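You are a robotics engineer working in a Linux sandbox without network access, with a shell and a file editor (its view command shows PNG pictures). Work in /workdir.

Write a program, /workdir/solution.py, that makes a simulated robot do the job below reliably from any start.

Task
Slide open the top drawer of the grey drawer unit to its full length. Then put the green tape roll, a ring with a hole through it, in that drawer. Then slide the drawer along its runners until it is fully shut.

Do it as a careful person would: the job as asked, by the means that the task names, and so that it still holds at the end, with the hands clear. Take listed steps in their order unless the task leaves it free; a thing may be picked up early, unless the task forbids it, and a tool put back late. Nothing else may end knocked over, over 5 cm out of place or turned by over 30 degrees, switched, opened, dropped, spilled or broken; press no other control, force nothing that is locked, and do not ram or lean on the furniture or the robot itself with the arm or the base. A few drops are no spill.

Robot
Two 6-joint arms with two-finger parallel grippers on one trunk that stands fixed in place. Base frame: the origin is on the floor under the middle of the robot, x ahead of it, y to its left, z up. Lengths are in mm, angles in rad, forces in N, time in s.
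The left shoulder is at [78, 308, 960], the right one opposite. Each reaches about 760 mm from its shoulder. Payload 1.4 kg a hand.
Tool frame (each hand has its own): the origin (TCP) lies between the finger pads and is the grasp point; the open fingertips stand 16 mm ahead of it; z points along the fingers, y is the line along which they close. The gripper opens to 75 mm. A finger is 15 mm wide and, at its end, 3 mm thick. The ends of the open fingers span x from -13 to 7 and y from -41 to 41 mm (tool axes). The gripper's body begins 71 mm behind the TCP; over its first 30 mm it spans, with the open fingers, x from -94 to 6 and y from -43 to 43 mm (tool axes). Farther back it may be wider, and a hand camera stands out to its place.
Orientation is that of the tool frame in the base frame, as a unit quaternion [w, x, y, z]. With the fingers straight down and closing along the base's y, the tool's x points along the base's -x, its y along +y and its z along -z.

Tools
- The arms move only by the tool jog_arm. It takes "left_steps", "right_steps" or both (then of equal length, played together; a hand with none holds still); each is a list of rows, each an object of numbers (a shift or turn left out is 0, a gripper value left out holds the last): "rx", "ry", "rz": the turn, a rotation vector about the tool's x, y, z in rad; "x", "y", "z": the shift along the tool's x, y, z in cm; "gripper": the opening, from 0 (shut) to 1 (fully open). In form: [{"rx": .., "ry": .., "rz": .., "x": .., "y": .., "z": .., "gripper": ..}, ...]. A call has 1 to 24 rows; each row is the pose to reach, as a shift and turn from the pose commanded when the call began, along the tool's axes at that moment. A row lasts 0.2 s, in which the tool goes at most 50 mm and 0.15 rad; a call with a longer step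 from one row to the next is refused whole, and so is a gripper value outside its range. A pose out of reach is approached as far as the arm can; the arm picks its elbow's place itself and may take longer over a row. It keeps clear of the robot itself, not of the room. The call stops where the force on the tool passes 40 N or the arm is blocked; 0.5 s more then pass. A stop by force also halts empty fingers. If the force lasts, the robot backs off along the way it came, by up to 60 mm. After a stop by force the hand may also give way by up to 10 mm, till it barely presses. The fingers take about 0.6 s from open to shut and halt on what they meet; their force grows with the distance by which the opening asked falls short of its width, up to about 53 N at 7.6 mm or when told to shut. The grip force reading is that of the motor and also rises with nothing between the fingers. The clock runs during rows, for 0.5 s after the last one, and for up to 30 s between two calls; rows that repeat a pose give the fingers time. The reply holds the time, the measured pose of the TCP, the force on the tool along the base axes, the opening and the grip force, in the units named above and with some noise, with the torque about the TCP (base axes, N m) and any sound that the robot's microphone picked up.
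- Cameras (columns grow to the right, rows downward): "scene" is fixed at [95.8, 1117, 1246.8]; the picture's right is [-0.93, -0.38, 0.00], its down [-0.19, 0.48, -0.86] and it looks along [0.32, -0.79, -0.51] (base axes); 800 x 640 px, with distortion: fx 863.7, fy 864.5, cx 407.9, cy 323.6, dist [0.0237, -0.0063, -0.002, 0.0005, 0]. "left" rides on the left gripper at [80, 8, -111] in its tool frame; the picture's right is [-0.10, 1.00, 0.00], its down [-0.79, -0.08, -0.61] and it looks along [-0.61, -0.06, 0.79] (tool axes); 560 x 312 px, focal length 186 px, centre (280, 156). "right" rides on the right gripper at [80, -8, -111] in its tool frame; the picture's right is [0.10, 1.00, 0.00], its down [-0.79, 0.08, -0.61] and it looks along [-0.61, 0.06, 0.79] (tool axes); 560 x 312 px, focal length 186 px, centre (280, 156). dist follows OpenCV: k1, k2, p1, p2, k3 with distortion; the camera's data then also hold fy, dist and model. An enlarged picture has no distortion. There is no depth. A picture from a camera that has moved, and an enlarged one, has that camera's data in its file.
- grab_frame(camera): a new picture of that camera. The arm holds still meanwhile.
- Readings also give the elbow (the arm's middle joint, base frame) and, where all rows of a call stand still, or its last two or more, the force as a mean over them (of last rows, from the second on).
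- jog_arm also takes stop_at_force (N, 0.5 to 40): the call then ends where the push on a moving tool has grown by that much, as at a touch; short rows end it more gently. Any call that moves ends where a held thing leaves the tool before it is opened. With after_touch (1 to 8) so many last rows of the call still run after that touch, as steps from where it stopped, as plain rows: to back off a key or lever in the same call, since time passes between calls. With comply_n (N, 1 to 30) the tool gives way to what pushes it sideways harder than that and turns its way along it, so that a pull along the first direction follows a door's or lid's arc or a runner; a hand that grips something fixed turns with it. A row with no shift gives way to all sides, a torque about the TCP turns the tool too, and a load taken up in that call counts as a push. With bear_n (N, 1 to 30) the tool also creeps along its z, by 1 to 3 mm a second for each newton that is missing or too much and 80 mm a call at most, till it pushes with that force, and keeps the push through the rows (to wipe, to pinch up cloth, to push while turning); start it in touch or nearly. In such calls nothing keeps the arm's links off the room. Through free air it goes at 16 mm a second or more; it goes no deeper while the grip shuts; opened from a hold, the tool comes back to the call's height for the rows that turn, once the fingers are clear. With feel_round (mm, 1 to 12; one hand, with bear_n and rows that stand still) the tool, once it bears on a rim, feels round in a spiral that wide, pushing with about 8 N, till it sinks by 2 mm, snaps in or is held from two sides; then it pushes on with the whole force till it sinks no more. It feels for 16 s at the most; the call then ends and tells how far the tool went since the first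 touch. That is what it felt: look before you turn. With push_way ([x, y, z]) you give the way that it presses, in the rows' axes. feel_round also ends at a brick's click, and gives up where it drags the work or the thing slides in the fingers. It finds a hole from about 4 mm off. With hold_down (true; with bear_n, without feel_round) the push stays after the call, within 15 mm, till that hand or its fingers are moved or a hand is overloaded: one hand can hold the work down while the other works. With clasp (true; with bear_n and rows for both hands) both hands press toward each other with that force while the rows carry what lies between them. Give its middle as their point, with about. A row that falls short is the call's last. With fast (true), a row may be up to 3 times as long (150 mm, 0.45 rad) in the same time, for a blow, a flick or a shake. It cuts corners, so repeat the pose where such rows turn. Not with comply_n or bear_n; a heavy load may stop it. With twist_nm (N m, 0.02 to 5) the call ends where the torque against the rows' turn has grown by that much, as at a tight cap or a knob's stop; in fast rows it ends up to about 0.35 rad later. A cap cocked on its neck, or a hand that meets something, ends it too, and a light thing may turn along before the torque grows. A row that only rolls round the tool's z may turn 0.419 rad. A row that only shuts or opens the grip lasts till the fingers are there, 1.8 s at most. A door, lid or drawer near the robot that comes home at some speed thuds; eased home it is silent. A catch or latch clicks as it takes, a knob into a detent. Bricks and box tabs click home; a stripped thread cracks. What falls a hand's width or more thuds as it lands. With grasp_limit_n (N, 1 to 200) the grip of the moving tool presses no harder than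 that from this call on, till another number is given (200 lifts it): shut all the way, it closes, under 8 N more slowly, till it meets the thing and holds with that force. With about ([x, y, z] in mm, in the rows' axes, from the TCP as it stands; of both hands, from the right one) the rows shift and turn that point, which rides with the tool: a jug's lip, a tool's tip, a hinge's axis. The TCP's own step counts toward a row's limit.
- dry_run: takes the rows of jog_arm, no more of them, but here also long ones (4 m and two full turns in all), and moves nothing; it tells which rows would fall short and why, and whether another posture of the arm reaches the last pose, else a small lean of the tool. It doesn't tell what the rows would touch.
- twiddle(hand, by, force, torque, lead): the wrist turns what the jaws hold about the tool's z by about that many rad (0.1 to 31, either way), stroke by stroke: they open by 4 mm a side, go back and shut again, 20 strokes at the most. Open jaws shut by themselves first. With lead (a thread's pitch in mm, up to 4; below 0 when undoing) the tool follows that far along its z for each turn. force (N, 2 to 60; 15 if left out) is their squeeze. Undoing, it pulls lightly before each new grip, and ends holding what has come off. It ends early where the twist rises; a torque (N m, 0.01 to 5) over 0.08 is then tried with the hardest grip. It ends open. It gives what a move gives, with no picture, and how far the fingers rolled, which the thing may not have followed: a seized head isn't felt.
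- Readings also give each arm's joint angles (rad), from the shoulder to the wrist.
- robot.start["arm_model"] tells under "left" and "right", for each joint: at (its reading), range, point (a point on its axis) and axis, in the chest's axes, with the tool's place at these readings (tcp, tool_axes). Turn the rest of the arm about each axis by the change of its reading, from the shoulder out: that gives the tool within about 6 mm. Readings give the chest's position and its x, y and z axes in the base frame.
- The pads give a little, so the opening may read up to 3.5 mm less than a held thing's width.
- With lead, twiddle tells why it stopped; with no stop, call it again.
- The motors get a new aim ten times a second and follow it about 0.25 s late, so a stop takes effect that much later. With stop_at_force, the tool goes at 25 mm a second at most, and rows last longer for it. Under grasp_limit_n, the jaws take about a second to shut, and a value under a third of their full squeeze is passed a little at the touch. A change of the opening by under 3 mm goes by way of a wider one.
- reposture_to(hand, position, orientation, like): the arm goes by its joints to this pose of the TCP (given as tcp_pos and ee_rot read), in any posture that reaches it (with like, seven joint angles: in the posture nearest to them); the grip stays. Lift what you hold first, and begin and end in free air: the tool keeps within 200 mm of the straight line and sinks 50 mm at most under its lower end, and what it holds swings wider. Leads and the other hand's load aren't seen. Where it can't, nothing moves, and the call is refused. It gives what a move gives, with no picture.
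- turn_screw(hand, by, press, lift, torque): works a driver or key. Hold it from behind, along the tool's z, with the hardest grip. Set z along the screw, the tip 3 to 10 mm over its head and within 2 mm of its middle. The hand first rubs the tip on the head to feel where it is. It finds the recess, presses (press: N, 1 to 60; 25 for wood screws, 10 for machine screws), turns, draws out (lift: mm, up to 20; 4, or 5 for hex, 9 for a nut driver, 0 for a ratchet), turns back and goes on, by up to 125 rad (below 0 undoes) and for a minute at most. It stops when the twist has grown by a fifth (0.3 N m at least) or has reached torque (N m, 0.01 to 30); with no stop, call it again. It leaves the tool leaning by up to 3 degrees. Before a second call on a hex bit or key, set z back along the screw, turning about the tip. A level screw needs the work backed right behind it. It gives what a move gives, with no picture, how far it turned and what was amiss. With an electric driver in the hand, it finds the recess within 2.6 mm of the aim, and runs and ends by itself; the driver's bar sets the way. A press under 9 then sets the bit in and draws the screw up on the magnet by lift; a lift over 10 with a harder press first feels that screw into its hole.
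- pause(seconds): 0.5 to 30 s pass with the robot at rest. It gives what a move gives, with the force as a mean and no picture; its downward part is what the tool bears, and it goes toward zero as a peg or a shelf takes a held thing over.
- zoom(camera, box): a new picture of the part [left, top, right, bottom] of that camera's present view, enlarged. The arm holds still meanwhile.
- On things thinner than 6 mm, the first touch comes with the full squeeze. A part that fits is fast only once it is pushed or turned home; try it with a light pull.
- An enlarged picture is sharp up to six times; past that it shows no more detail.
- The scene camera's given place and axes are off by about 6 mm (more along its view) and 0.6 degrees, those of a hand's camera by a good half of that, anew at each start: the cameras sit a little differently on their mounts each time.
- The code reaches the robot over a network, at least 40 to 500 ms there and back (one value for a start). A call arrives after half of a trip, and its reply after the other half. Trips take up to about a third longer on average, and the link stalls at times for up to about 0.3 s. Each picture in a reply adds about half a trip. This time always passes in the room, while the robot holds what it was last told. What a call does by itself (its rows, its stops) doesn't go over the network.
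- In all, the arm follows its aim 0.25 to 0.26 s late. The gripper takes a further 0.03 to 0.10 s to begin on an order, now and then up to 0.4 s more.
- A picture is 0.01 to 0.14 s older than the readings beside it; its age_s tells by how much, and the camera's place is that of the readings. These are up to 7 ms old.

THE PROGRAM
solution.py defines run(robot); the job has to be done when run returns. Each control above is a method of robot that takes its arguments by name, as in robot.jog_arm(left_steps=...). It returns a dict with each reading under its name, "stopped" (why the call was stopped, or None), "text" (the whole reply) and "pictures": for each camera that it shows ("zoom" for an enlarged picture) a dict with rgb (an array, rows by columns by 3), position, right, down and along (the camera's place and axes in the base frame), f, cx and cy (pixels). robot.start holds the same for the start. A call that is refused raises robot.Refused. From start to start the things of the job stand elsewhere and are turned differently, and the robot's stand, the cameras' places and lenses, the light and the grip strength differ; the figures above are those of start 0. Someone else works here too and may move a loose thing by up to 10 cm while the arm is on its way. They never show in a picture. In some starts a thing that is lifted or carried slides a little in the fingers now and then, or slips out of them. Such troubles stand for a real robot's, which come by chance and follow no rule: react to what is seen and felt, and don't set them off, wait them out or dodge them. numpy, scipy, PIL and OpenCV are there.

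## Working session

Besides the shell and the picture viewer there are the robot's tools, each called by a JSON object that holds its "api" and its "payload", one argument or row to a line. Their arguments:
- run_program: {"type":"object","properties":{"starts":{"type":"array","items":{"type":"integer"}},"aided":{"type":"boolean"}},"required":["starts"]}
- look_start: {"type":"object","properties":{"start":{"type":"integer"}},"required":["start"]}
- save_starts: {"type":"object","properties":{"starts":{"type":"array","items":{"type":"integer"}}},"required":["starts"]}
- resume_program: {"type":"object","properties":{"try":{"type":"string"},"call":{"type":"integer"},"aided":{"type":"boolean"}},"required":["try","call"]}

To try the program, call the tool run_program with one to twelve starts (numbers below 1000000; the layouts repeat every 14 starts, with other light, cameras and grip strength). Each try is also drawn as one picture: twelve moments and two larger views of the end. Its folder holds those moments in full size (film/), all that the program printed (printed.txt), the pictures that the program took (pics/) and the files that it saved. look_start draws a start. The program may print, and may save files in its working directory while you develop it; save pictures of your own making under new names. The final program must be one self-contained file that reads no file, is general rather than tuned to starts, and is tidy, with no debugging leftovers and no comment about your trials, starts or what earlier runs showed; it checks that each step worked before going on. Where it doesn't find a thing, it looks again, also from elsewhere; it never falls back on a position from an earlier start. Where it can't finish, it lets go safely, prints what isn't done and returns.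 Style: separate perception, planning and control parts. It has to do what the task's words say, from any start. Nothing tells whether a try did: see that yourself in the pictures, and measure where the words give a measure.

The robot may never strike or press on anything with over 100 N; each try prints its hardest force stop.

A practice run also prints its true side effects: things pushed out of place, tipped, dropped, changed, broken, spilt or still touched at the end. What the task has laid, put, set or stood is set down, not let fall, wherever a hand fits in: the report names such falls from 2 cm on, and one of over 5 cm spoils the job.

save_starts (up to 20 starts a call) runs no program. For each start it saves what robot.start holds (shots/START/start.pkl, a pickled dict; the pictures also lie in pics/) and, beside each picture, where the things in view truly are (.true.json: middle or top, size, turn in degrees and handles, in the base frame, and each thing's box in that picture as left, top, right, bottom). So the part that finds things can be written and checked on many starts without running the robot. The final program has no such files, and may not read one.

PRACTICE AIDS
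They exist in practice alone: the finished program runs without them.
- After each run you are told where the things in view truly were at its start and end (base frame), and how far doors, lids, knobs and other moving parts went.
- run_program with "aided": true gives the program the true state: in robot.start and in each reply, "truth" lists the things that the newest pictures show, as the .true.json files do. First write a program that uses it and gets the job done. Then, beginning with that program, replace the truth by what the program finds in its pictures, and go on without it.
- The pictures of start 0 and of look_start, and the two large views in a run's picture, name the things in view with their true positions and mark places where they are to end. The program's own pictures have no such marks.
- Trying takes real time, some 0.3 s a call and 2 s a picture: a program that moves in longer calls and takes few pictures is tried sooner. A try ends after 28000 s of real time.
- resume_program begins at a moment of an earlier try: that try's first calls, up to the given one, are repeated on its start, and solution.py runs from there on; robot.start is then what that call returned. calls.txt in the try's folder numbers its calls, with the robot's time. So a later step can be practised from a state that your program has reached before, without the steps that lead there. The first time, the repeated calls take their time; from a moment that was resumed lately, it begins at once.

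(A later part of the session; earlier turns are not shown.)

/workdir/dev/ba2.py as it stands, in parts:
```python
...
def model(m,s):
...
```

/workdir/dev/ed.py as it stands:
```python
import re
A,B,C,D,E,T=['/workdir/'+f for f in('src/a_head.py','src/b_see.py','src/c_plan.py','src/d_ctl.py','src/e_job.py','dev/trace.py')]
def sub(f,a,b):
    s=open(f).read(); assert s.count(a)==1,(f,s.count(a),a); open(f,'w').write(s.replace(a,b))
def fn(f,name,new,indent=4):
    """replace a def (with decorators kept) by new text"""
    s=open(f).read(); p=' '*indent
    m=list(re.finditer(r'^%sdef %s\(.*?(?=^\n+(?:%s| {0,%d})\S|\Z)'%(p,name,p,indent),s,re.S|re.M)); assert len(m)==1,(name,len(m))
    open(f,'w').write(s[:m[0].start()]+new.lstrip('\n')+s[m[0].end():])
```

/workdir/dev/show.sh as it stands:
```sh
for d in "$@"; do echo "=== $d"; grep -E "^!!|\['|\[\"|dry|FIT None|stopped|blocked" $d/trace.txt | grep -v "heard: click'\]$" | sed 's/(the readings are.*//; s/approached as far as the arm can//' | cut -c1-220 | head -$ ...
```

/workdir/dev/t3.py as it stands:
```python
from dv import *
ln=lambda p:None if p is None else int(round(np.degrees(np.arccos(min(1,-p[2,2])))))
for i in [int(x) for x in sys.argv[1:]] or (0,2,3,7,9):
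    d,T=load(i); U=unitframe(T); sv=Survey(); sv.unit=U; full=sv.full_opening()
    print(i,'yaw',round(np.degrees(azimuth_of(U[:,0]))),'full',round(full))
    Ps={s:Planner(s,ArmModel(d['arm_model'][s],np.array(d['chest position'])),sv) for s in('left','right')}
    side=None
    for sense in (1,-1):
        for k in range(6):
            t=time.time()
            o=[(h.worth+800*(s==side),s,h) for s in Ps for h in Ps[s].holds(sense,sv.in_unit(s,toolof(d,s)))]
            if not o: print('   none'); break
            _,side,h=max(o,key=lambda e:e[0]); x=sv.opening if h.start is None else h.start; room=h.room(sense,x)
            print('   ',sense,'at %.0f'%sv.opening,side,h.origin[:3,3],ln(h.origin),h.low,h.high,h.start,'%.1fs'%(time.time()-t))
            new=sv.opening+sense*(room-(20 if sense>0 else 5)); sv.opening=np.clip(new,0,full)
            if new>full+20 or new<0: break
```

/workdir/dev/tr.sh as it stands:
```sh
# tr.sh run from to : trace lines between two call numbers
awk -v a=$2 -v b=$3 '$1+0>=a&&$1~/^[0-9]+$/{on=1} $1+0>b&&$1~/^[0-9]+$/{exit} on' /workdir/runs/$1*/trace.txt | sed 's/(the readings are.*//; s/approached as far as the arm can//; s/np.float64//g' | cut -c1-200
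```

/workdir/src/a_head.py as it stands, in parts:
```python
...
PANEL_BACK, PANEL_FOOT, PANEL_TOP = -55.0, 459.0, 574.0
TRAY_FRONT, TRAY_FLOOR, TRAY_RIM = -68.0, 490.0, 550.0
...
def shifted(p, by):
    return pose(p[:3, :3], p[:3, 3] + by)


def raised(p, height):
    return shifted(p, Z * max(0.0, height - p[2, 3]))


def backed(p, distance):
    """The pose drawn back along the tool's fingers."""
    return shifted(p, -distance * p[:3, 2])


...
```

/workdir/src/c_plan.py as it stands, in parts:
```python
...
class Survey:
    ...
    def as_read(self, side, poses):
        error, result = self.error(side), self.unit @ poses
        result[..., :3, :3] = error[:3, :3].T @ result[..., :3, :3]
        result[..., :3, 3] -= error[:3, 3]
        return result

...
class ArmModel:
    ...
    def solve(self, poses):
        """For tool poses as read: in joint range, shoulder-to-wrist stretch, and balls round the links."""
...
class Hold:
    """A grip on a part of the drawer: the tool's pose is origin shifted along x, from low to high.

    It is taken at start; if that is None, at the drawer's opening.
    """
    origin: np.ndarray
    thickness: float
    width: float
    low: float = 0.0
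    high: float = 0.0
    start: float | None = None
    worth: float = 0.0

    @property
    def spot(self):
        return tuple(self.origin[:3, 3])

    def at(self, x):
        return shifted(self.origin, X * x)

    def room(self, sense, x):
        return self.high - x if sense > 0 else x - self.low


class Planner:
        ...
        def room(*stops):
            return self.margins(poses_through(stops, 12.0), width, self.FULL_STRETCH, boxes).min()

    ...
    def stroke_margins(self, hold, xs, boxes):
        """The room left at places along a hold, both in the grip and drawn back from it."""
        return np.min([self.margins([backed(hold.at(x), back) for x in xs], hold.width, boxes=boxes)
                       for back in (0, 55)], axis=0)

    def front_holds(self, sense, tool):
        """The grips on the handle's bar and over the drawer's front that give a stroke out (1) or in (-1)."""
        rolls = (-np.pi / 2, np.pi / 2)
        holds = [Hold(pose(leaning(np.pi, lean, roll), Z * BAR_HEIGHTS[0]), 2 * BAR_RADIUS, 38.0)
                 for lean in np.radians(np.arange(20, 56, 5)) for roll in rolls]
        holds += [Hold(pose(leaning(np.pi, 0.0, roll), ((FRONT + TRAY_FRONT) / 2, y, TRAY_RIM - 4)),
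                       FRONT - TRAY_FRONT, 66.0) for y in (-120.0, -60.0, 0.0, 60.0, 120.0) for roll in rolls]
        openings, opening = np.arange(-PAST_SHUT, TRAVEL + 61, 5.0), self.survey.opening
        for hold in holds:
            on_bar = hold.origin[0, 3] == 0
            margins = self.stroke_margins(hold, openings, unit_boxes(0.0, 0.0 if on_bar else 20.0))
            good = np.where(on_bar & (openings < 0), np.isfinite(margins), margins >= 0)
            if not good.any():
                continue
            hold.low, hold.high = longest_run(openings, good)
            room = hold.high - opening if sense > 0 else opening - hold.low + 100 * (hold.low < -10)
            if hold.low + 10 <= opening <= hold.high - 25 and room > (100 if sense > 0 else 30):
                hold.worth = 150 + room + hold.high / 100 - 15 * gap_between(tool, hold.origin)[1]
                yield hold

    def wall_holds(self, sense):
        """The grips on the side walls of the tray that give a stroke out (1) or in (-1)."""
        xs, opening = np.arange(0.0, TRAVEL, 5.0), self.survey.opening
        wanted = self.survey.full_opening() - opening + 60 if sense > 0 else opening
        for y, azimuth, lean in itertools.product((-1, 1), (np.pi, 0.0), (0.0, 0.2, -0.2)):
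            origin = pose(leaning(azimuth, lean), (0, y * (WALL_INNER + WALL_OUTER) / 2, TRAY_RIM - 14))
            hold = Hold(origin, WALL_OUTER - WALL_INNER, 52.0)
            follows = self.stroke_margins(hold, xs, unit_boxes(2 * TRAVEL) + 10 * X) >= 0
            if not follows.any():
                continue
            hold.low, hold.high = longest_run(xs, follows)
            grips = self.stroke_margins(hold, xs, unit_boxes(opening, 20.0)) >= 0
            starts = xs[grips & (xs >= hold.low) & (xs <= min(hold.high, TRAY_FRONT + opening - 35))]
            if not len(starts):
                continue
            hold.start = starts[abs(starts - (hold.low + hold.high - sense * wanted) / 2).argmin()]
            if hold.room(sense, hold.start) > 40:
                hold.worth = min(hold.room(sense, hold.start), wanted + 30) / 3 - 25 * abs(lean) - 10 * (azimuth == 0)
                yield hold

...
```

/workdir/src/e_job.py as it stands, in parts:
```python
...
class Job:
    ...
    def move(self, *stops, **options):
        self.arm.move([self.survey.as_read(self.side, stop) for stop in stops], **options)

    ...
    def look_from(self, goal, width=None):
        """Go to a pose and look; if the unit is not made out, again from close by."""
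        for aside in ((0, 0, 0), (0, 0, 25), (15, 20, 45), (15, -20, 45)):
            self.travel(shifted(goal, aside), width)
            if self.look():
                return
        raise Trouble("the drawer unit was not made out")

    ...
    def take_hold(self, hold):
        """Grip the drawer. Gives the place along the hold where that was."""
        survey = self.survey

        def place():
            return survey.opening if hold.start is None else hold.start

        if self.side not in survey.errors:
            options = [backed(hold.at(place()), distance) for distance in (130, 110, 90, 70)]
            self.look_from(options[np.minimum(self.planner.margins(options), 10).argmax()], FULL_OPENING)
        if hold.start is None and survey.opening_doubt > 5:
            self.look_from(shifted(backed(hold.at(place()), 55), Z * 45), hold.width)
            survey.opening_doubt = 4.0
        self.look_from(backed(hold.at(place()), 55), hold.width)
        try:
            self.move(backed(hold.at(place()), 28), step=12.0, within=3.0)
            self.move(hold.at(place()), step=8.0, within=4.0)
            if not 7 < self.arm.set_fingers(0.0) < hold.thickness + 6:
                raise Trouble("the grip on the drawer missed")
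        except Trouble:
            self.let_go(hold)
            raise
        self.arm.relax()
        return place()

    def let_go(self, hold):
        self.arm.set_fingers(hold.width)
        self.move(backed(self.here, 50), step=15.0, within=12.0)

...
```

{"api": "run_program", "payload": {
  "starts": [28,29,32,33,34,35,36,38,39,40,41],
  "aided": true
}}

```text
start 28: the program ran to its end; ended at 249 s after 139 calls; force stops 0; side effects: none; picture: runs/017_start28/film.png
truly, at the start (base frame, mm): top drawer unit drawer middle [647.0, 435.0, 503.0], slid to 0.0 (shut 0.0, open 455.0); insulating tape middle [508.0, 539.0, 609.0], turned -120.0 degrees; pliers middle [158.0, 615.0, 758.0], turned 15.0 degrees; parts scale middle [-7.0, 467.0, 759.0], turned -45.0 degrees; test key middle [267.0, 755.0, 769.0], slid to -0.0 (shut 0.0, open 2.0); cell tester middle [233.0, 763.0, 759.0], turned -45.0 degrees; pencil middle [322.0, 781.0, 754.0], turned -37.0 degrees; pen pot middle [410.0, 820.0, 799.0], turned -45.0 degrees
truly, at the end (base frame, mm): top drawer unit drawer middle [647.0, 435.0, 503.0], slid to 0.0 (shut 0.0, open 455.0); insulating tape middle [691.0, 597.0, 500.0], turned -121.0 degrees; pliers middle [158.0, 615.0, 758.0], turned 15.0 degrees; parts scale middle [-7.0, 467.0, 759.0], turned -45.0 degrees; test key middle [267.0, 755.0, 769.0], slid to -0.0 (shut 0.0, open 2.0); cell tester middle [233.0, 763.0, 759.0], turned -45.0 degrees; pencil middle [322.0, 781.0, 754.0], turned -37.0 degrees; pen pot middle [410.0, 820.0, 799.0], turned -45.0 degrees
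truly, parts that move: top drawer unit drawer slides from 0 (shut) to 455 (open) mm: 0 at the start, 0 to 455 on the way, 0 at the end; test key slides from 0 (shut) to 2 (open) mm: -0 at the start, -0 to -0 on the way, -0 at the end; middle drawer unit drawer slides from 0 (shut) to 455 (open) mm: 0 at the start, 0 to 0 on the way, 0 at the end
Done: find the drawer unit
Done: open the top drawer fully
Done: put the green tape roll in the drawer
Done: shut the drawer

start 29: the program ran to its end; ended at 233 s after 147 calls; force stops 0; side effects: none; picture: runs/017_start29/film.png
truly, at the start (base frame, mm): top drawer unit drawer middle [647.0, 435.0, 503.0], slid to 0.0 (shut 0.0, open 455.0); insulating tape middle [622.0, 450.0, 609.0], turned 59.0 degrees; parts scale middle [-7.0, 467.0, 759.0], turned -45.0 degrees
truly, at the end (base frame, mm): top drawer unit drawer middle [647.0, 435.0, 503.0], slid to -0.0 (shut 0.0, open 455.0); insulating tape middle [810.0, 501.0, 500.0], turned 59.0 degrees; pliers middle [158.0, 615.0, 758.0], turned 15.0 degrees; parts scale middle [-7.0, 467.0, 759.0], turned -45.0 degrees
truly, parts that move: top drawer unit drawer slides from 0 (shut) to 455 (open) mm: 0 at the start, 0 to 455 on the way, -0 at the end; middle drawer unit drawer slides from 0 (shut) to 455 (open) mm: 0 at the start, 0 to 0 on the way, 0 at the end
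Done: find the drawer unit
Done: open the top drawer fully
Done: put the green tape roll in the drawer
Done: shut the drawer

start 32: the program ran to its end; ended at 198 s after 129 calls; force stops 0; side effects: none; picture: runs/017_start32/film.png
truly, at the start (base frame, mm): top drawer unit drawer middle [647.0, 435.0, 503.0], slid to 0.0 (shut 0.0, open 455.0); insulating tape middle [549.0, 534.0, 609.0], turned -94.0 degrees; pliers middle [158.0, 615.0, 758.0], turned 15.0 degrees; parts scale middle [-7.0, 467.0, 759.0], turned -45.0 degrees; cell tester middle [233.0, 763.0, 759.0], turned -45.0 degrees
truly, at the end (base frame, mm): top drawer unit drawer middle [647.0, 435.0, 503.0], slid to 0.0 (shut 0.0, open 455.0); insulating tape middle [692.0, 596.0, 500.0], turned -94.0 degrees; pliers middle [158.0, 615.0, 758.0], turned 15.0 degrees; parts scale middle [-7.0, 467.0, 759.0], turned -45.0 degrees; cell tester middle [233.0, 763.0, 759.0], turned -45.0 degrees; pencil middle [322.0, 781.0, 754.0], turned -37.0 degrees
truly, parts that move: top drawer unit drawer slides from 0 (shut) to 455 (open) mm: 0 at the start, 0 to 455 on the way, 0 at the end; middle drawer unit drawer slides from 0 (shut) to 455 (open) mm: 0 at the start, 0 to 0 on the way, 0 at the end
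Done: find the drawer unit
Done: open the top drawer fully
Done: put the green tape roll in the drawer
Done: shut the drawer

start 33: the program ran to its end; ended at 215 s after 143 calls; force stops 0; side effects: none; picture: runs/017_start33/film.png
truly, at the start (base frame, mm): top drawer unit drawer middle [647.0, 435.0, 503.0], slid to 0.0 (shut 0.0, open 455.0); insulating tape middle [575.0, 506.0, 609.0], turned 61.0 degrees; pliers middle [158.0, 615.0, 758.0], turned 15.0 degrees; parts scale middle [-7.0, 467.0, 759.0], turned -45.0 degrees; cell tester middle [233.0, 763.0, 759.0], turned -45.0 degrees; pencil middle [322.0, 781.0, 754.0], turned -37.0 degrees
truly, at the end (base frame, mm): top drawer unit drawer middle [647.0, 435.0, 503.0], slid to 0.0 (shut 0.0, open 455.0); insulating tape middle [778.0, 546.0, 500.0], turned 61.0 degrees; pliers middle [158.0, 615.0, 758.0], turned 15.0 degrees; parts scale middle [-7.0, 467.0, 759.0], turned -45.0 degrees; cell tester middle [233.0, 763.0, 759.0], turned -45.0 degrees; pencil middle [322.0, 781.0, 754.0], turned -37.0 degrees; pen pot middle [410.0, 820.0, 799.0], turned -45.0 degrees
truly, parts that move: top drawer unit drawer slides from 0 (shut) to 455 (open) mm: 0 at the start, 0 to 455 on the way, 0 at the end; middle drawer unit drawer slides from 0 (shut) to 455 (open) mm: 0 at the start, 0 to 0 on the way, 0 at the end
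Done: find the drawer unit
Done: open the top drawer fully
  the roll is not where it was seen
Done: put the green tape roll in the drawer
Done: shut the drawer

start 34: the program ran to its end; ended at 313 s after 207 calls; force stops 0; side effects: none; picture: runs/017_start34/film.png
truly, at the start (base frame, mm): top drawer unit drawer middle [611.0, 470.0, 503.0], slid to 0.0 (shut 0.0, open 455.0); insulating tape middle [670.0, 414.0, 609.0], turned 161.0 degrees; pliers middle [123.0, 650.0, 758.0], turned 15.0 degrees; parts scale middle [-42.0, 502.0, 759.0], turned -45.0 degrees
truly, at the end (base frame, mm): top drawer unit drawer middle [611.0, 470.0, 503.0], slid to -0.0 (shut 0.0, open 455.0); insulating tape middle [692.0, 598.0, 500.0], turned 163.0 degrees; pliers middle [123.0, 650.0, 758.0], turned 15.0 degrees; parts scale middle [-42.0, 502.0, 759.0], turned -45.0 degrees
truly, parts that move: top drawer unit drawer slides from 0 (shut) to 455 (open) mm: 0 at the start, 0 to 434.5 on the way, -0 at the end; middle drawer unit drawer slides from 0 (shut) to 455 (open) mm: 0 at the start, 0 to 0 on the way, 0 at the end
Done: find the drawer unit
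  the left arm did not reach its goal
  the drawer's front is against the robot's column, about 432 of 455 mm out
Done: open the top drawer fully
  the roll is not where it was seen
Done: put the green tape roll in the drawer
Done: shut the drawer

start 35: the program ran to its end; ended at 228 s after 151 calls; force stops 0; side effects: none; picture: runs/017_start35/film.png
truly, at the start (base frame, mm): top drawer unit drawer middle [765.0, -50.0, 503.0], slid to 0.0 (shut 0.0, open 455.0); insulating tape middle [707.0, -76.0, 609.0], turned -124.0 degrees; parts scale tare button middle [239.0, 380.0, 769.0], slid to -0.0 (shut 0.0, open 2.0); parts scale middle [325.0, 435.0, 759.0], turned -90.0 degrees; pliers middle [547.0, 423.0, 758.0], turned -30.0 degrees
truly, at the end (base frame, mm): top drawer unit drawer middle [765.0, -50.0, 503.0], slid to 0.0 (shut 0.0, open 455.0); parts scale tare button middle [239.0, 380.0, 769.0], slid to -0.0 (shut 0.0, open 2.0); parts scale middle [325.0, 435.0, 759.0], turned -90.0 degrees; pliers middle [547.0, 423.0, 758.0], turned -30.0 degrees
truly, parts that move: top drawer unit drawer slides from 0 (shut) to 455 (open) mm: 0 at the start, 0 to 433 on the way, 0 at the end; parts scale tare button slides from 0 (shut) to 2 (open) mm: -0 at the start, -0 to -0 on the way, -0 at the end; middle drawer unit drawer slides from 0 (shut) to 455 (open) mm: 0 at the start, 0 to 0 on the way, 0 at the end
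Done: find the drawer unit
  the drawer's front is against the robot's column, about 433 of 455 mm out
Done: open the top drawer fully
Done: put the green tape roll in the drawer
Done: shut the drawer

start 36: the program ran to its end; ended at 236 s after 133 calls; force stops 0; side effects: none; picture: runs/017_start36/film.png
truly, at the start (base frame, mm): top drawer unit drawer middle [647.0, 435.0, 503.0], slid to 0.0 (shut 0.0, open 455.0); insulating tape middle [531.0, 535.0, 609.0], turned 87.0 degrees; pliers middle [158.0, 615.0, 758.0], turned 15.0 degrees; parts scale middle [-7.0, 467.0, 759.0], turned -45.0 degrees; test key middle [267.0, 755.0, 769.0], slid to -0.0 (shut 0.0, open 2.0); cell tester middle [233.0, 763.0, 759.0], turned -45.0 degrees; pencil middle [322.0, 781.0, 754.0], turned -37.0 degrees; pen pot middle [410.0, 820.0, 799.0], turned -45.0 degrees; small cube middle [64.0, 750.0, 770.0], turned -42.0 degrees
truly, at the end (base frame, mm): top drawer unit drawer middle [647.0, 435.0, 503.0], slid to 0.0 (shut 0.0, open 455.0); insulating tape middle [785.0, 508.0, 500.0], turned 87.0 degrees; pliers middle [158.0, 615.0, 758.0], turned 15.0 degrees; parts scale middle [-7.0, 467.0, 759.0], turned -45.0 degrees; test key middle [267.0, 755.0, 769.0], slid to -0.0 (shut 0.0, open 2.0); cell tester middle [233.0, 763.0, 759.0], turned -45.0 degrees; pencil middle [322.0, 781.0, 754.0], turned -37.0 degrees; pen pot middle [410.0, 820.0, 799.0], turned -45.0 degrees; small cube middle [64.0, 750.0, 770.0], turned -42.0 degrees
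truly, parts that move: top drawer unit drawer slides from 0 (shut) to 455 (open) mm: 0 at the start, 0 to 455 on the way, 0 at the end; test key slides from 0 (shut) to 2 (open) mm: -0 at the start, -0 to -0 on the way, -0 at the end; middle drawer unit drawer slides from 0 (shut) to 455 (open) mm: 0 at the start, 0 to 0 on the way, 0 at the end
Done: find the drawer unit
Done: open the top drawer fully
Done: put the green tape roll in the drawer
Done: shut the drawer

start 38: the program ran to its end; ended at 263 s after 136 calls; force stops 0; side effects: none; picture: runs/017_start38/film.png
truly, at the start (base frame, mm): top drawer unit drawer middle [647.0, 435.0, 503.0], slid to 0.0 (shut 0.0, open 455.0); insulating tape middle [662.0, 417.0, 609.0], turned 89.0 degrees; parts scale middle [-7.0, 467.0, 759.0], turned -45.0 degrees
truly, at the end (base frame, mm): top drawer unit drawer middle [647.0, 435.0, 503.0], slid to 0.0 (shut 0.0, open 455.0); insulating tape middle [840.0, 496.0, 500.0], turned 90.0 degrees; parts scale middle [-7.0, 467.0, 759.0], turned -45.0 degrees; cell tester middle [233.0, 763.0, 759.0], turned -45.0 degrees; pencil middle [322.0, 781.0, 754.0], turned -37.0 degrees
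truly, parts that move: top drawer unit drawer slides from 0 (shut) to 455 (open) mm: 0 at the start, 0 to 455 on the way, 0 at the end; middle drawer unit drawer slides from 0 (shut) to 455 (open) mm: 0 at the start, 0 to 0 on the way, 0 at the end
Done: find the drawer unit
Done: open the top drawer fully
Done: put the green tape roll in the drawer
Done: shut the drawer

start 39: the program ran to its end; ended at 214 s after 138 calls; force stops 0; side effects: none; picture: runs/017_start39/film.png
truly, at the start (base frame, mm): top drawer unit drawer middle [647.0, 435.0, 503.0], slid to 0.0 (shut 0.0, open 455.0); insulating tape middle [695.0, 385.0, 609.0], turned -132.0 degrees; pliers middle [158.0, 615.0, 758.0], turned 15.0 degrees; parts scale middle [-7.0, 467.0, 759.0], turned -45.0 degrees
truly, at the end (base frame, mm): top drawer unit drawer middle [647.0, 435.0, 503.0], slid to -0.0 (shut 0.0, open 455.0); insulating tape middle [848.0, 492.0, 500.0], turned -129.0 degrees; pliers middle [158.0, 615.0, 758.0], turned 15.0 degrees; parts scale middle [-7.0, 467.0, 759.0], turned -45.0 degrees
truly, parts that move: top drawer unit drawer slides from 0 (shut) to 455 (open) mm: 0 at the start, 0 to 455 on the way, -0 at the end; middle drawer unit drawer slides from 0 (shut) to 455 (open) mm: 0 at the start, 0 to 0 on the way, 0 at the end
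Done: find the drawer unit
Done: open the top drawer fully
Done: put the green tape roll in the drawer
Done: shut the drawer

start 40: the program ran to its end; ended at 253 s after 168 calls; force stops 0; side effects: none; picture: runs/017_start40/film.png
truly, at the start (base frame, mm): top drawer unit drawer middle [815.0, -100.0, 503.0], slid to 0.0 (shut 0.0, open 455.0); insulating tape middle [708.0, -76.0, 609.0], turned 62.0 degrees; parts scale middle [375.0, 385.0, 759.0], turned -90.0 degrees; pliers middle [597.0, 373.0, 758.0], turned -30.0 degrees
truly, at the end (base frame, mm): top drawer unit drawer middle [815.0, -100.0, 503.0], slid to 0.0 (shut 0.0, open 455.0); insulating tape middle [1005.0, -154.0, 500.0], turned 47.0 degrees; parts scale middle [375.0, 385.0, 759.0], turned -90.0 degrees; pliers middle [597.0, 373.0, 758.0], turned -30.0 degrees
truly, parts that move: top drawer unit drawer slides from 0 (shut) to 455 (open) mm: 0 at the start, 0 to 455 on the way, 0 at the end; middle drawer unit drawer slides from 0 (shut) to 455 (open) mm: 0 at the start, 0 to 0 on the way, 0 at the end
Done: find the drawer unit
Done: open the top drawer fully
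  the roll lies farther off than it seemed
Done: put the green tape roll in the drawer
Done: shut the drawer

start 41: the program ran to its end; ended at 227 s after 142 calls; force stops 0; side effects: none; picture: runs/017_start41/film.png
truly, at the start (base frame, mm): top drawer unit drawer middle [647.0, 435.0, 503.0], slid to 0.0 (shut 0.0, open 455.0); insulating tape middle [663.0, 432.0, 609.0], turned 146.0 degrees; pliers middle [158.0, 615.0, 758.0], turned 15.0 degrees; parts scale middle [-7.0, 467.0, 759.0], turned -45.0 degrees
truly, at the end (base frame, mm): top drawer unit drawer middle [647.0, 435.0, 503.0], slid to -0.0 (shut 0.0, open 455.0); insulating tape middle [753.0, 589.0, 500.0], turned 145.0 degrees; pliers middle [158.0, 615.0, 758.0], turned 15.0 degrees; parts scale middle [-7.0, 467.0, 759.0], turned -45.0 degrees
truly, parts that move: top drawer unit drawer slides from 0 (shut) to 455 (open) mm: 0 at the start, 0 to 455 on the way, -0 at the end; middle drawer unit drawer slides from 0 (shut) to 455 (open) mm: 0 at the start, 0 to 0 on the way, 0 at the end; test key slides from 0 (shut) to 2 (open) mm: -0 at the start, -0 to -0 on the way, -0 at the end
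Done: find the drawer unit
Done: open the top drawer fully
Done: put the green tape roll in the drawer
Done: shut the drawer
```

```bash
cd /workdir && N=6 sh dev/show.sh runs/017_* | sed 's/\[.\(left\|right\) hand out of reach, : row [0-9]* //' | cut -c1-330; grep -E "HOLD|>> (slide|pick|drag|lay)|!!" runs/017_start34/trace.txt | sed 's/np.float64//g' | cut -c1-150
```

```text
=== runs/017_start28
6:97/0.69(-0) 9:96/0.62(-0) 22:84/0.69(-5) 27:72/0.70(-1) 40:65/0.65(-4) 57:118/0.65(+2) 60:152/0.75(+5) 66:20/0.68(+0) 82:69/0.69(+0) 90:73/0.60(+0) 103:70/0.67(+11) 107:70/0.67(+11) 119:64/0.55(-1) 122:105/0.75(+1) 137:102/0.65(+1) 
=== runs/017_start29
6:100/0.71(+0) 9:87/0.60(+0) 22:83/0.77(-5) 26:76/0.72(-5) 40:76/0.77(+4) 57:160/0.78(+4) 61:168/0.85(+6) 66:35/0.66(-0) 88:65/0.79(-0) 98:65/0.64(-0) 110:84/0.70(+1) 113:72/0.62(+0) 125:86/0.68(+1) 128:96/0.72(+4) 144:91/0.65(+2) 
=== runs/017_start32
6:99/0.71(+0) 9:89/0.59(+0) 26:80/0.67(-5) 31:76/0.64(-6) 46:61/0.65(-6) 63:109/0.60(+22) 67:133/0.69(+6) 72:24/0.80(+0) 89:68/0.71(+0) 97:68/0.57(-0) 109:71/0.69(+16) 113:73/0.68(+18) 127:80/0.57(+2) 
=== runs/017_start33
45 t80 l 1 [269.4 165.9 530.6] lag [-2.6 15.4 10.7] [1.4 -0.2 -0.1] F [1 1 -3] w 51.8 (row 1: the arm is stretched; short by 5.0 mm and 0.0 rad)']
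47 t83 l 2 [271.3 153.1 515.4] lag [-3.6 24.9 15.4] [3. -0.3 0.3] F [1 -4 -1] w 12.0 (row 2: the arm is stretched; short by 6.0 mm and 0.0 rad)']
!! pick the roll is not where it was seen
6:100/0.73(+0) 9:104/0.67(+0) 21:85/0.76(-2) 25:86/0.70(+0) 39:73/0.72(+11) 61:136/0.70(+6) 64:167/0.81(+5) 69:29/0.81(+0) 77:32/0.79(+0) 98:61/0.75(+0) 107:116/0.78(+1) 121:73/0.69(+13) 124:76/0.70(+14) 141:87/0.69(+2) 
=== runs/017_start34
!! take_hold the left arm did not reach its goal
!! stroke the left arm did not reach its goal
!! pick the roll is not where it was seen
6:100/0.72(+0) 9:96/0.65(+0) 20:80/0.74(-0) 23:81/0.68(-2) 41:72/0.75(+136) 55:67/0.72(+104) 72:66/0.69(+51) 87:63/0.68(+20) 103:150/0.82(+7) 106:151/0.77(+8) 111:26/0.66(-2) 119:14/0.80(-2) 137:33/0.76(-2) 151:71/0.79(-2) 160:69/0.74(-2) 172:89/0.79(-10) 175:92/0.77(-9) 188:82/0.68(-3) 191:95/0.71(+3) 205:93/0.65(+2) 
=== runs/017_start35
6:95/0.71(-0) 9:101/0.62(+0) 21:71/0.66(+0) 24:62/0.56(-2) 33:69/0.69(+4) 51:154/0.75(+5) 55:159/0.79(+4) 60:75/0.82(+0) 77:76/0.72(+0) 91:71/0.68(+0) 100:104/0.77(+0) 113:107/0.65(+1) 118:107/0.72(+1) 131:97/0.72(+1) 134:126/0.81(+2) 148:109/0.74(+1) 
=== runs/017_start36
6:107/0.79(+0) 9:110/0.69(+0) 21:84/0.73(-5) 26:79/0.73(-6) 39:75/0.70(-1) 55:156/0.77(+2) 59:166/0.82(+5) 64:22/0.71(+0) 79:70/0.73(+0) 88:68/0.65(+0) 100:86/0.74(+0) 103:75/0.74(-1) 114:82/0.66(+0) 117:100/0.75(+3) 131:103/0.69(+2) 
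=== runs/017_start38
6:109/0.73(+0) 9:114/0.71(+0) 20:82/0.77(-5) 24:78/0.71(-4) 38:78/0.76(+1) 53:165/0.76(+4) 56:174/0.84(+6) 60:31/0.71(-1) 78:68/0.77(-1) 87:68/0.70(-1) 99:81/0.77(-2) 102:81/0.75(-2) 114:74/0.66(+1) 117:97/0.75(+1) 134:101/0.68(+2) 
=== runs/017_start39
6:106/0.77(+0) 9:101/0.68(+0) 21:88/0.79(-0) 25:79/0.75(-0) 39:86/0.82(+11) 57:147/0.75(+2) 60:162/0.82(+5) 64:35/0.85(+0) 82:63/0.80(+0) 92:84/0.74(+0) 103:78/0.68(-1) 106:81/0.72(+0) 117:82/0.72(-1) 120:93/0.71(+2) 135:97/0.66(+1) 
=== runs/017_start40
!! drag_nearer the roll lies farther off than it seemed
6:89/0.70(-0) 9:105/0.70(+0) 20:70/0.64(-6) 23:82/0.64(-7) 34:73/0.74(-2) 52:149/0.76(+4) 56:163/0.79(+4) 62:69/0.74(+0) 76:56/0.75(+0) 89:62/0.64(+0) 107:63/0.65(+0) 117:101/0.73(+1) 130:87/0.78(-6) 133:108/0.80(+2) 145:106/0.71(+2) 148:83/0.71(-0) 152:108/0.79(+1) 165:124/0.80(+0) 
=== runs/017_start41
6:102/0.71(+0) 9:115/0.74(+0) 22:84/0.77(+3) 26:78/0.76(+3) 40:73/0.68(+9) 55:148/0.75(-0) 59:161/0.81(+6) 65:35/0.81(+0) 84:69/0.72(+0) 94:70/0.65(-0) 106:91/0.75(-2) 109:74/0.73(-2) 120:76/0.63(+0) 124:97/0.74(+3) 139:102/0.69(+1) 
 HOLD left -25.0 255.0 [0. 0. 516.] [-0.34, 0.0, -0.94] [0.0, -1.0, -0.0] None
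>> slide 1 254.93
 HOLD left 90.0 455.0 [-52.5 120. 546. ] [-0.0, 0.0, -1.0] [0.0, -1.0, -0.0] None
>> slide 1 230.74
 HOLD left 85.0 430.0 [0. 172. 536.] [-0.0, 0.0, -1.0] [1.0, -0.0, -0.0] 235.0
!! take_hold the left arm did not reach its goal
!! stroke the left arm did not reach its goal
 HOLD left 100.0 185.0 [0. -172. 536.] [0.2, -0.0, -0.98] [0.98, -0.0, 0.2] 120.0
>> slide 1 65.0
 HOLD left 100.0 205.0 [0. -172. 536.] [0.2, -0.0, -0.98] [0.98, -0.0, 0.2] 135.0
>> slide 1 70.0
 HOLD left 100.0 200.0 [0. -172. 536.] [0.2, -0.0, -0.98] [0.98, -0.0, 0.2] 130.0
>> slide 1 70.0
 HOLD left 100.0 200.0 [0. -172. 536.] [0.2, -0.0, -0.98] [0.98, -0.0, 0.2] 130.0
>> slide 1 70.0
>> pick
!! pick the roll is not where it was seen
>> pick
>> drag_nearer 18.0
>> pick
>> lay_in_drawer
 HOLD left 100.0 195.0 [0. -172. 536.] [0.2, -0.0, -0.98] [0.98, -0.0, 0.2] 195.0
>> slide -1 95.0
 HOLD left 90.0 445.0 [-52.5 120. 546. ] [-0.0, 0.0, -1.0] [0.0, -1.0, -0.0] None
>> slide -1 245.82
 HOLD left -25.0 220.0 [0. 0. 516.] [-0.34, 0.0, -0.94] [0.0, -1.0, -0.0] None
>> slide -1 140.47
```

```bash
cd /workdir && sh dev/tr.sh 017_start34 20 58; echo; sh dev/tr.sh 017_start32 105 129
```

```text
20 FIT score 80 share 0.74 open 226.4 true 226.7 chg [-0.7 1.8 0.9] [-5.9 5.9 1.1 -15.6] yaw -134.2 mount [2.4 3.6 -1.3]
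22 t44 l 2 [174. 120.2 605.3] lag [-1.2 0.2 -3.8] [0.2 -0.1 0.2] F [1 -5 3] w 66.0 
23 FIT score 81 share 0.68 open 224.3 true 226.7 chg [-0.3 -0.4 -0.4] [-2. 0. 1.2 -2.1] yaw -134.5 mount [2.4 3.6 -1.3]
24 t46 l 3 [171.9 121.7 574.3] lag [-1.4 -1.4 -4.1] [-0.2 -0.3 -0.1] F [0 -4 3] w 66.0 
25 t48 l 4 [172.3 119.9 546.3] lag [-1.9 -1.3 -4.4] [-0.2 -0.3 -0. ] F [0 -4 4] w 66.0 
26 t49 l 1 [172. 121.9 544.8] lag [-1.6 -3.3 -2.9] [-0.1 0.5 -0. ] F [1 -1 1] w 29.8 
>> slide 1 230.74
27 t54 l 18 [336.8 121.8 547.2] lag [6.7 -3.2 -5.3] [-0.9 0.1 0.1] F [-5 -4 5] w 29.8 
28 t55 l 5 [348.6 122. 547.2] lag [7. -3.4 -5.3] [-0.9 0. 0.1] F [-6 -4 4] w 29.8 
29 t57 l 5 [360.3 121.6 547.8] lag [7.2 -3. -5.9] [-0.9 0. 0.1] F [-5 -4 5] w 29.8 
30 t58 l 5 [373. 121.5 548. ] lag [6.5 -3. -6.1] [-1. -0.2 0.1] F [-6 -5 4] w 29.8 
31 t60 l 5 [385. 121.6 548.2] lag [6.5 -3. -6.3] [-1. -0.2 0.1] F [-5 -1 3] w 29.8 
32 t62 l 5 [392.5 121.5 548.1] lag [10.3 -2.9 -6.2] [-0.9 -0.7 0.2] F [-9 -8 8] w 30.0 
33 t63 l 3 [391.1 122.1 548.7] lag [0.2 -0.4 -1.5] [-0.9 -0.7 0.2] F [0 6 -2] w 30.0 
34 t64 l 1 [391. 119.1 546.5] lag [0.3 2.6 0.7] [-0.2 -0.4 -0. ] F [0 -1 2] w 65.7 
35 t65 l 4 [390.7 119.7 592.6] lag [0.7 2. 4.6] [-0.3 -0.3 -0. ] F [2 4 -4] w 65.7 
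>> stroke 1
>> choose_hold 1
 HOLD left 85.0 430.0 [0. 172. 536.] [-0.0, 0.0, -1.0] [1.0, -0.0, -0.0] 235.0
>> take_hold
37 t71 l 16 [268.3 128.8 592.6] lag [-34.5 43.4 -2.6] [8.6 -7. -3.9] F [4 -3 4] w 51.2 
38 t74 l 10 [274.5 128.1 592.5] lag [-7.3 0.9 -0.8] [0.5 -2.2 -1. ] F [0 4 -1] w 52.0 
!! take_hold the left arm did not reach its goal
!! stroke the left arm did not reach its goal
>> stroke 1
>> choose_hold 1
 HOLD left 100.0 185.0 [0. -172. 536.] [0.2, -0.0, -0.98] [0.98, -0.0, 0.2] 120.0
>> take_hold
40 t79 l 15 [107.1 -168. 588.8] lag [0.9 -3.7 0.1] [-0.2 0.3 -0.1] F [0 2 2] w 52.0 
41 FIT score 72 share 0.75 open 444.7 true 308.3 chg [2.5 -1. -0. ] [17.9 8.1 5.6 0. ] yaw -134.6 mount [2.4 3.6 -1.3]
42 t81 l 3 [116.6 -173.2 563.9] lag [-1.3 -2.6 -0.3] [-0.3 -0. -0.2] F [1 -1 4] w 52.0 
43 t82 l 4 [118.5 -173.6 537.9] lag [0.3 -1. -2.2] [-0.2 -0.1 -0.2] F [0 0 2] w 52.0 
44 t84 l 1 [118.3 -172.4 537.7] lag [0.5 -2.2 -2. ] [-0.2 0. -0.2] F [0 1 4] w 11.7 
>> slide 1 65.0
45 t85 l 5 [124.8 -172.4 537.7] lag [6. -2.1 -2. ] [-0. 0.2 -0.1] F [-5 1 1] w 11.7 
46 t87 l 5 [133.2 -172.2 537.7] lag [9.6 -2.4 -2. ] [-0. 0.6 -0.1] F [-6 0 2] w 11.7 
47 t88 l 5 [141.7 -171.6 537.5] lag [13.1 -2.9 -1.8] [-0.1 1. -0.1] F [-6 -1 4] w 11.7 
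48 t90 l 5 [151.2 -171.5 537.6] lag [15.5 -3.1 -1.9] [-0.2 1.5 -0.1] F [-7 0 5] w 11.7 
49 t92 l 5 [163.9 -171.4 537.9] lag [14.9 -3.1 -2.2] [-0.2 1.6 -0.1] F [-6 -1 5] w 11.7 
50 t93 l 3 [161.7 -172. 538.7] lag [2. -1.2 -1.2] [0.1 0.9 0.2] F [3 0 2] w 11.7 
51 t94 l 1 [161.8 -171.7 538.6] lag [2. -1.5 -1.1] [0.1 1. 0.1] F [1 0 -1] w 52.0 
52 t96 l 4 [155.7 -173.9 584.9] lag [-1.9 0.6 1.6] [0.3 -0. 0.2] F [0 0 -4] w 52.0 
>> stroke 1
>> choose_hold 1
 HOLD left 100.0 205.0 [0. -172. 536.] [0.2, -0.0, -0.98] [0.98, -0.0, 0.2] 135.0
>> take_hold
54 t98 l 2 [126.9 -169.9 590.5] lag [-4.8 -1.4 1. ] [0.1 -0.4 0.2] F [1 0 -2] w 52.0 
55 FIT score 67 share 0.72 open 455.0 true 350.7 chg [0.1 0.2 0. ] [-0.9 0.6 -1. 0. ] yaw -135.5 mount [2.4 3.6 -1.3]
56 t100 l 3 [124.2 -171.3 566.2] lag [0.5 -2.2 -1.8] [-0.2 0.1 0.2] F [1 0 3] w 52.0 
57 t101 l 1 [126.4 -172.4 562.6] lag [3.6 -1.7 -1. ] [-0.4 0.4 0. ] F [2 0 4] w 52.0 
58 t102 l 1 [130.3 -172.4 563.4] lag [2.4 -1.4 -1. ] [-0.2 0.1 0.1] F [-1 -1 2] w 52.0 

105 t163 l 1 [103.2 -163.3 536.1] lag [-3.2 -0.2 0.2] [0. -1.2 0.2] F [-2 1 -2] w 52.0 
106 t164 l 4 [93.4 -162. 582.8] lag [-3.4 -1.6 2.5] [-0.1 -0.3 0.1] F [-1 2 -4] w 52.0 
>> stroke -1
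>> choose_hold -1
 HOLD left -25.0 310.0 [0. 0. 516.] [-0.34, 0.0, -0.94] [0.0, -1.0, -0.0] None
>> take_hold
108 t171 l 22 [293. -3.3 610.5] lag [1.4 2.1 2.4] [-0.3 -0.6 -0. ] F [0 4 -4] w 38.1 
109 FIT score 71 share 0.69 open 293.5 true 278.0 chg [2.3 -1.7 0.7] [16. 1.7 -12.1 17.5] yaw -133.7 mount [-5.1 3.1 4.9]
111 t173 l 2 [313.1 4.5 573. ] lag [0.6 -2.4 -2.9] [-0.6 0.6 0.2] F [-2 -3 4] w 38.1 
112 t174 l 1 [312.6 2.5 568.7] lag [0.2 -4.9 -3.9] [-0.5 0.5 0.2] F [0 1 1] w 38.1 
113 FIT score 73 share 0.68 open 296.1 true 278.0 chg [-0.1 -0.2 -0. ] [2.2 1.4 -0. 2.6] yaw -133.7 mount [-5.1 3.1 4.9]
114 t176 l 3 [308. -3.4 542.3] lag [-2.1 -1.4 -3.9] [-0.8 0. 0.2] F [-1 -3 6] w 38.1 
115 t177 l 1 [306.5 0.9 540.9] lag [-2.9 -2.4 -2.5] [-0.9 0.3 0.3] F [1 -4 4] w 38.1 
116 t178 l 4 [296.5 -1.7 517.4] lag [-3.3 -0.7 -3.9] [-0.8 -0.1 0.2] F [1 -2 4] w 38.1 
117 t179 l 1 [296.4 -1.2 517.4] lag [-3.3 -1.2 -3.9] [-0.7 -0. 0.4] F [1 -3 2] w 11.8 
>> slide -1 321.08
118 t185 l 24 [73.9 5.6 512.3] lag [-17.3 -8. 1.2] [-3.2 1.6 0.8] F [5 -1 3] w 11.8 
119 t186 l 3 [45.9 6.6 511.7] lag [-18.8 -9. 1.8] [-3.6 1.4 0.9] F [8 -4 7] w 11.8 
120 t187 l 2 [21.5 7.6 511.3] lag [-10. -9.9 2.2] [-2.9 2.2 0.9] F [3 -1 1] w 11.8 ['heard: click']
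121 t188 l 4 [21. 7.7 511.3] lag [-15.5 -10. 2.2] [-2.9 2.1 0.9] F [7 -2 4] w 11.8 
122 t190 l 4 [23.9 9.3 511.5] lag [-2.3 -1.2 1.1] [-2.5 1.2 0.6] F [-1 -5 2] w 11.8 
123 t191 l 1 [21.1 8.9 513.7] lag [0.5 -0.8 -1.1] [-0.8 0.5 0.3] F [-1 -1 1] w 37.8 
124 t192 l 4 [40.4 5.4 553.3] lag [-1.7 2.7 6.3] [-0.7 0.1 -0.3] F [-3 3 -6] w 37.8 
126 t193 l 1 [40.4 5.3 553.2] lag [-1.7 2.8 6.4] [-0.7 0.1 -0.3] F [-1 3 -3] w 37.8 
127 FIT score 80 share 0.57 open 2.0 true 0.0 chg [0. 1.4 -0.5] [-20.1 -0.4 7. -19.1] yaw -133.6 mount [-5.1 3.1 4.9]
>> clear_hand
129 t198 l 13 [30.3 -177.9 845.1] lag [-3.3 -0.3 2.5] [0.2 -0.7 -0.5] F [1 0 -3] w 74.6 
cpu 42.604306589
```

```bash
cd /workdir && sh dev/tr.sh 017_start33 33 57;  grep -h HOLD runs/017_*/trace.txt | grep "172" | awk '{print $2,$3,$4,$6,$NF}' | sort | uniq -c | awk '{printf "%s | ",$0}'
```

```text
33 t63 l 3 [385.5 58.4 551.5] lag [0.7 2.8 1.4] [-0. -0.8 0.1] F [0 4 -2] w 29.8 
34 t64 l 1 [385.3 58.3 551.4] lag [0.9 2.8 1.5] [-0. -0.8 0.1] F [1 0 -1] w 66.2 
35 t65 l 4 [385.1 59. 596.2] lag [1. 2.1 6.7] [-0.2 -0.3 0.1] F [0 4 -4] w 66.2 
>> stroke 1
>> choose_hold 1
 HOLD left 175.0 435.0 [0. 172. 536.] [-0.0, 0.0, -1.0] [1.0, -0.0, -0.0] 270.0
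>> take_hold
37 t72 l 18 [271.5 174.8 597.1] lag [-2. 0.4 -4.1] [0.1 0.2 -0.6] F [1 -8 5] w 51.8 
38 t72 l 1 [270. 174.4 592. ] lag [-2. -2.1 -5.1] [-0.2 0.2 -0.3] F [2 -3 4] w 51.8 
39 FIT score 73 share 0.72 open 438.3 true 427.0 chg [3.4 -0.6 -0.2] [6.5 -15.2 7.6 0. ] yaw -135.6 mount [0.7 2.3 -0.9]
40 t75 l 4 [270. 172.9 563.1] lag [-2. -3. -4.2] [-0.6 -0.2 -0.2] F [1 -10 6] w 51.8 
41 t76 l 4 [270. 168.3 533.6] lag [-1.9 0.7 -1.8] [-0.1 -0.1 -0.1] F [1 -10 6] w 51.8 
42 t77 l 1 [269.2 180.8 542.3] lag [-1.2 -8.1 -8. ] [-1.4 -0.1 -0.2] F [1 -7 6] w 51.8 
43 t78 l 2 [272.4 156.2 521.7] lag [-3.7 8.6 6.9] [1.4 -0.2 -0.2] F [0 10 -9] w 51.8 
44 t80 l 3 [269.9 166.4 534.2] lag [-3.1 11. 5.9] [1.6 -0.2 -0.1] F [1 -3 4] w 51.8 
45 t80 l 1 [269.4 165.9 530.6] lag [-2.6 15.4 10.7] [1.4 -0.2 -0.1] F [1 1 -3] w 51.8 ['left hand out of reach, : row 1 (row 1: the arm is stretched; short by 5.0 mm and 0.0 rad)']
46 t82 l 1 [268.9 177.5 532.4] lag [-2.1 -0.1 7.7] [-1.2 -0.2 0.1] F [1 0 0] w 12.0 
47 t83 l 2 [271.3 153.1 515.4] lag [-3.6 24.9 15.4] [3. -0.3 0.3] F [1 -4 -1] w 12.0 ['left hand out of reach, : row 2 (row 2: the arm is stretched; short by 6.0 mm and 0.0 rad)']
>> slide 1 165.0
48 t84 l 5 [272.5 181.5 538.9] lag [6.7 -3.8 -3.5] [-1.9 -0.2 -0.1] F [-2 -10 4] w 12.1 
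49 t86 l 5 [278.8 175.2 534.3] lag [12.5 2.6 1.1] [-0.7 -0.1 -0.1] F [-5 5 0] w 12.1 
50 t88 l 5 [289.9 173.1 534.6] lag [13.3 4.6 0.8] [-0.3 0. -0.1] F [-4 -3 1] w 12.2 
51 t89 l 5 [301.6 173.8 535. ] lag [13.6 3.9 0.4] [-0.3 0. -0.1] F [-5 6 0] w 12.2 
52 t91 l 5 [305. 174.4 534.8] lag [22.2 3.3 0.6] [-0.3 0.9 -0. ] F [-8 -2 1] w 12.3 
53 t92 l 5 [306.7 174.7 534.4] lag [32.5 3.1 1. ] [-0.3 2.9 0. ] F [-9 -11 6] w 12.3 
54 t94 l 5 [308.1 175.6 534.5] lag [42.3 2.1 0.9] [-0.3 4.3 0.1] F [-11 -3 2] w 12.3 
55 t96 l 8 [300.9 172.9 533.7] lag [6. 3.4 -0.8] [-0. 4.2 0.6] F [2 -5 3] w 12.2 
56 t97 l 1 [307.5 175.4 537. ] lag [-0.6 0.8 -4.1] [-0.3 0.6 0.4] F [1 -9 5] w 52.4 
57 t98 l 4 [307. 171. 581.4] lag [-0.1 5.2 1.5] [0.4 0.5 0.3] F [-1 8 -4] w 52.4 
>> look_into_drawer 0.55
      1 left 100.0 185.0 -172. 120.0 |       1 left 100.0 195.0 -172. 195.0 |       2 left 100.0 200.0 -172. 130.0 |       1 left 100.0 205.0 -172. 135.0 |       1 left 100.0 240.0 -172. 240.0 |       1 left 100.0 260.0 -172. 260.0 |       2 left 100.0 265.0 -172. 265.0 |       1 left 100.0 270.0 -172. 270.0 |       2 left 100.0 280.0 -172. 280.0 |       1 left 155.0 380.0 172. 350.0 |       1 left 175.0 435.0 172. 270.0 |       1 left 210.0 375.0 172. 255.0 |       1 left 85.0 195.0 -172. 100.0 |       1 left 85.0 200.0 -172. 105.0 |       1 left 85.0 200.0 -172. 110.0 |       1 left 85.0 210.0 -172. 110.0 |       2 left 85.0 220.0 -172. 115.0 |       1 left 85.0 430.0 172. 235.0 |       1 right 70.0 340.0 172. 340.0 |       1 right 85.0 330.0 172. 330.0 |       1 right 85.0 335.0 172. 130.0 |       1 right 85.0 385.0 172. 175.0 | 
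```

```bash
cd /workdir/dev && python3 - <<'EOF'
from ed import *
sub(C,'''    It is taken at start; if that is None, at the drawer's opening.
    """
    origin: np.ndarray
    thickness: float
    width: float
''','''    It is taken at start; if that is None, at the drawer's opening. The fingers come open to width,
    from depth behind it.
    """
    origin: np.ndarray
    thickness: float
    width: float
    depth: float = 55.0
''')
sub(C,'for back in (0, 55)], axis=0)','for back in (0, hold.depth)], axis=0)')
sub(C,'FRONT - TRAY_FRONT, 66.0) for y in','FRONT - TRAY_FRONT, 66.0, 72.0) for y in')
sub(C,'''                hold.worth = min(hold.room(sense, hold.start), wanted + 30) / 3 - 25 * abs(lean) - 10 * (azimuth == 0)
''','''                stretch = self.model.solve(self.survey.as_read(self.side, hold.at(hold.start)[None]))[1][0]
                hold.worth = (min(hold.room(sense, hold.start), wanted + 30) / 3 - max(0.0, stretch - 460)
                              - 25 * abs(lean) - 10 * (azimuth == 0))
''')
sub(E,'self.look_from(shifted(backed(hold.at(place()), 55), Z * 45), hold.width)','self.look_from(raised(backed(hold.at(place()), hold.depth), PANEL_TOP + 45), hold.width)')
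sub(E,'self.look_from(backed(hold.at(place()), 55), hold.width)','self.look_from(backed(hold.at(place()), hold.depth), hold.width)')
sub(E,'self.move(backed(hold.at(place()), 28), step=12.0, within=3.0)','self.move(backed(hold.at(place()), hold.depth - 25), step=12.0, within=3.0)')
sub(E,'self.move(backed(self.here, 50), step=15.0, within=12.0)','self.move(backed(self.here, hold.depth), step=15.0, within=9.0)')
EOF
python3 t3.py 0 2 3 6 7 9
```

```text
0 yaw -135 full 455
    1 at 0 left [  0.   0. 516.] 20 -25.0 295.0 None 2.3s
    1 at 275 left [-52.5  60.  546. ] 0 90.0 425.0 None 2.3s
    1 at 405 left [   0. -172.  536.] 11 100.0 255.0 120.0 2.3s
    -1 at 455 left [   0. -172.  536.] 11 100.0 255.0 255.0 2.2s
    -1 at 305 left [-52.5  60.  546. ] 0 90.0 425.0 None 2.2s
    -1 at 95 left [  0.   0. 516.] 20 -25.0 295.0 None 2.2s
2 yaw -135 full 413
    1 at 0 left [  0.   0. 516.] 20 -25.0 245.0 None 1.9s
    1 at 225 left [-52.5  60.  546. ] 0 90.0 375.0 None 1.8s
    1 at 355 left [   0. -172.  536.] 11 100.0 205.0 100.0 1.8s
    -1 at 413 left [   0. -172.  536.] 11 100.0 205.0 205.0 1.8s
    -1 at 313 left [-52.5  60.  546. ] 0 90.0 375.0 None 1.8s
    -1 at 95 left [  0.   0. 516.] 20 -25.0 245.0 None 1.8s
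3 yaw -135 full 434
    1 at 0 left [  0.   0. 516.] 20 -25.0 255.0 None 1.9s
    1 at 235 left [-52.5 120.  546. ] 0 95.0 435.0 None 1.7s
    1 at 415 left [  0. 172. 536.] 0 110.0 440.0 235.0 1.8s
    -1 at 434 left [  0. 172. 536.] 11 70.0 410.0 330.0 2.0s
    -1 at 179 left [  0.   0. 516.] 20 -25.0 255.0 None 1.9s
6 yaw -135 full 434
    1 at 0 left [  0.   0. 516.] 20 -25.0 255.0 None 1.9s
    1 at 235 left [-52.5 120.  546. ] 0 95.0 435.0 None 1.9s
    1 at 415 left [  0. 172. 536.] 0 110.0 440.0 235.0 1.9s
    -1 at 434 left [  0. 172. 536.] 11 70.0 410.0 330.0 1.7s
    -1 at 179 left [  0.   0. 516.] 20 -25.0 255.0 None 1.8s
7 yaw 180 full 433
    1 at 0 right [  0.   0. 516.] 30 -15.0 155.0 None 1.4s
    1 at 135 right [-52.5  60.  546. ] 0 90.0 335.0 None 1.4s
    1 at 315 right [  0. 172. 536.] 0 85.0 330.0 120.0 1.5s
    -1 at 433 right [  0. 172. 536.] 0 85.0 330.0 330.0 1.6s
    -1 at 193 right [-52.5  60.  546. ] 0 90.0 335.0 None 1.6s
    -1 at 95 right [  0.   0. 516.] 35 -25.0 135.0 None 1.4s
9 yaw 180 full 455
    1 at 0 right [  0.   0. 516.] 35 -10.0 190.0 None 1.5s
    1 at 170 right [-52.5 120.  546. ] 0 90.0 385.0 None 1.5s
    1 at 365 right [  0. 172. 536.] 0 85.0 380.0 155.0 1.5s
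    -1 at 455 right [  0. 172. 536.] 0 85.0 380.0 350.0 1.6s
    -1 at 195 right [  0.   0. 516.] 25 15.0 230.0 None 1.6s
    -1 at 20 right [  0.   0. 516.] 25 -25.0 90.0 None 1.7s
```

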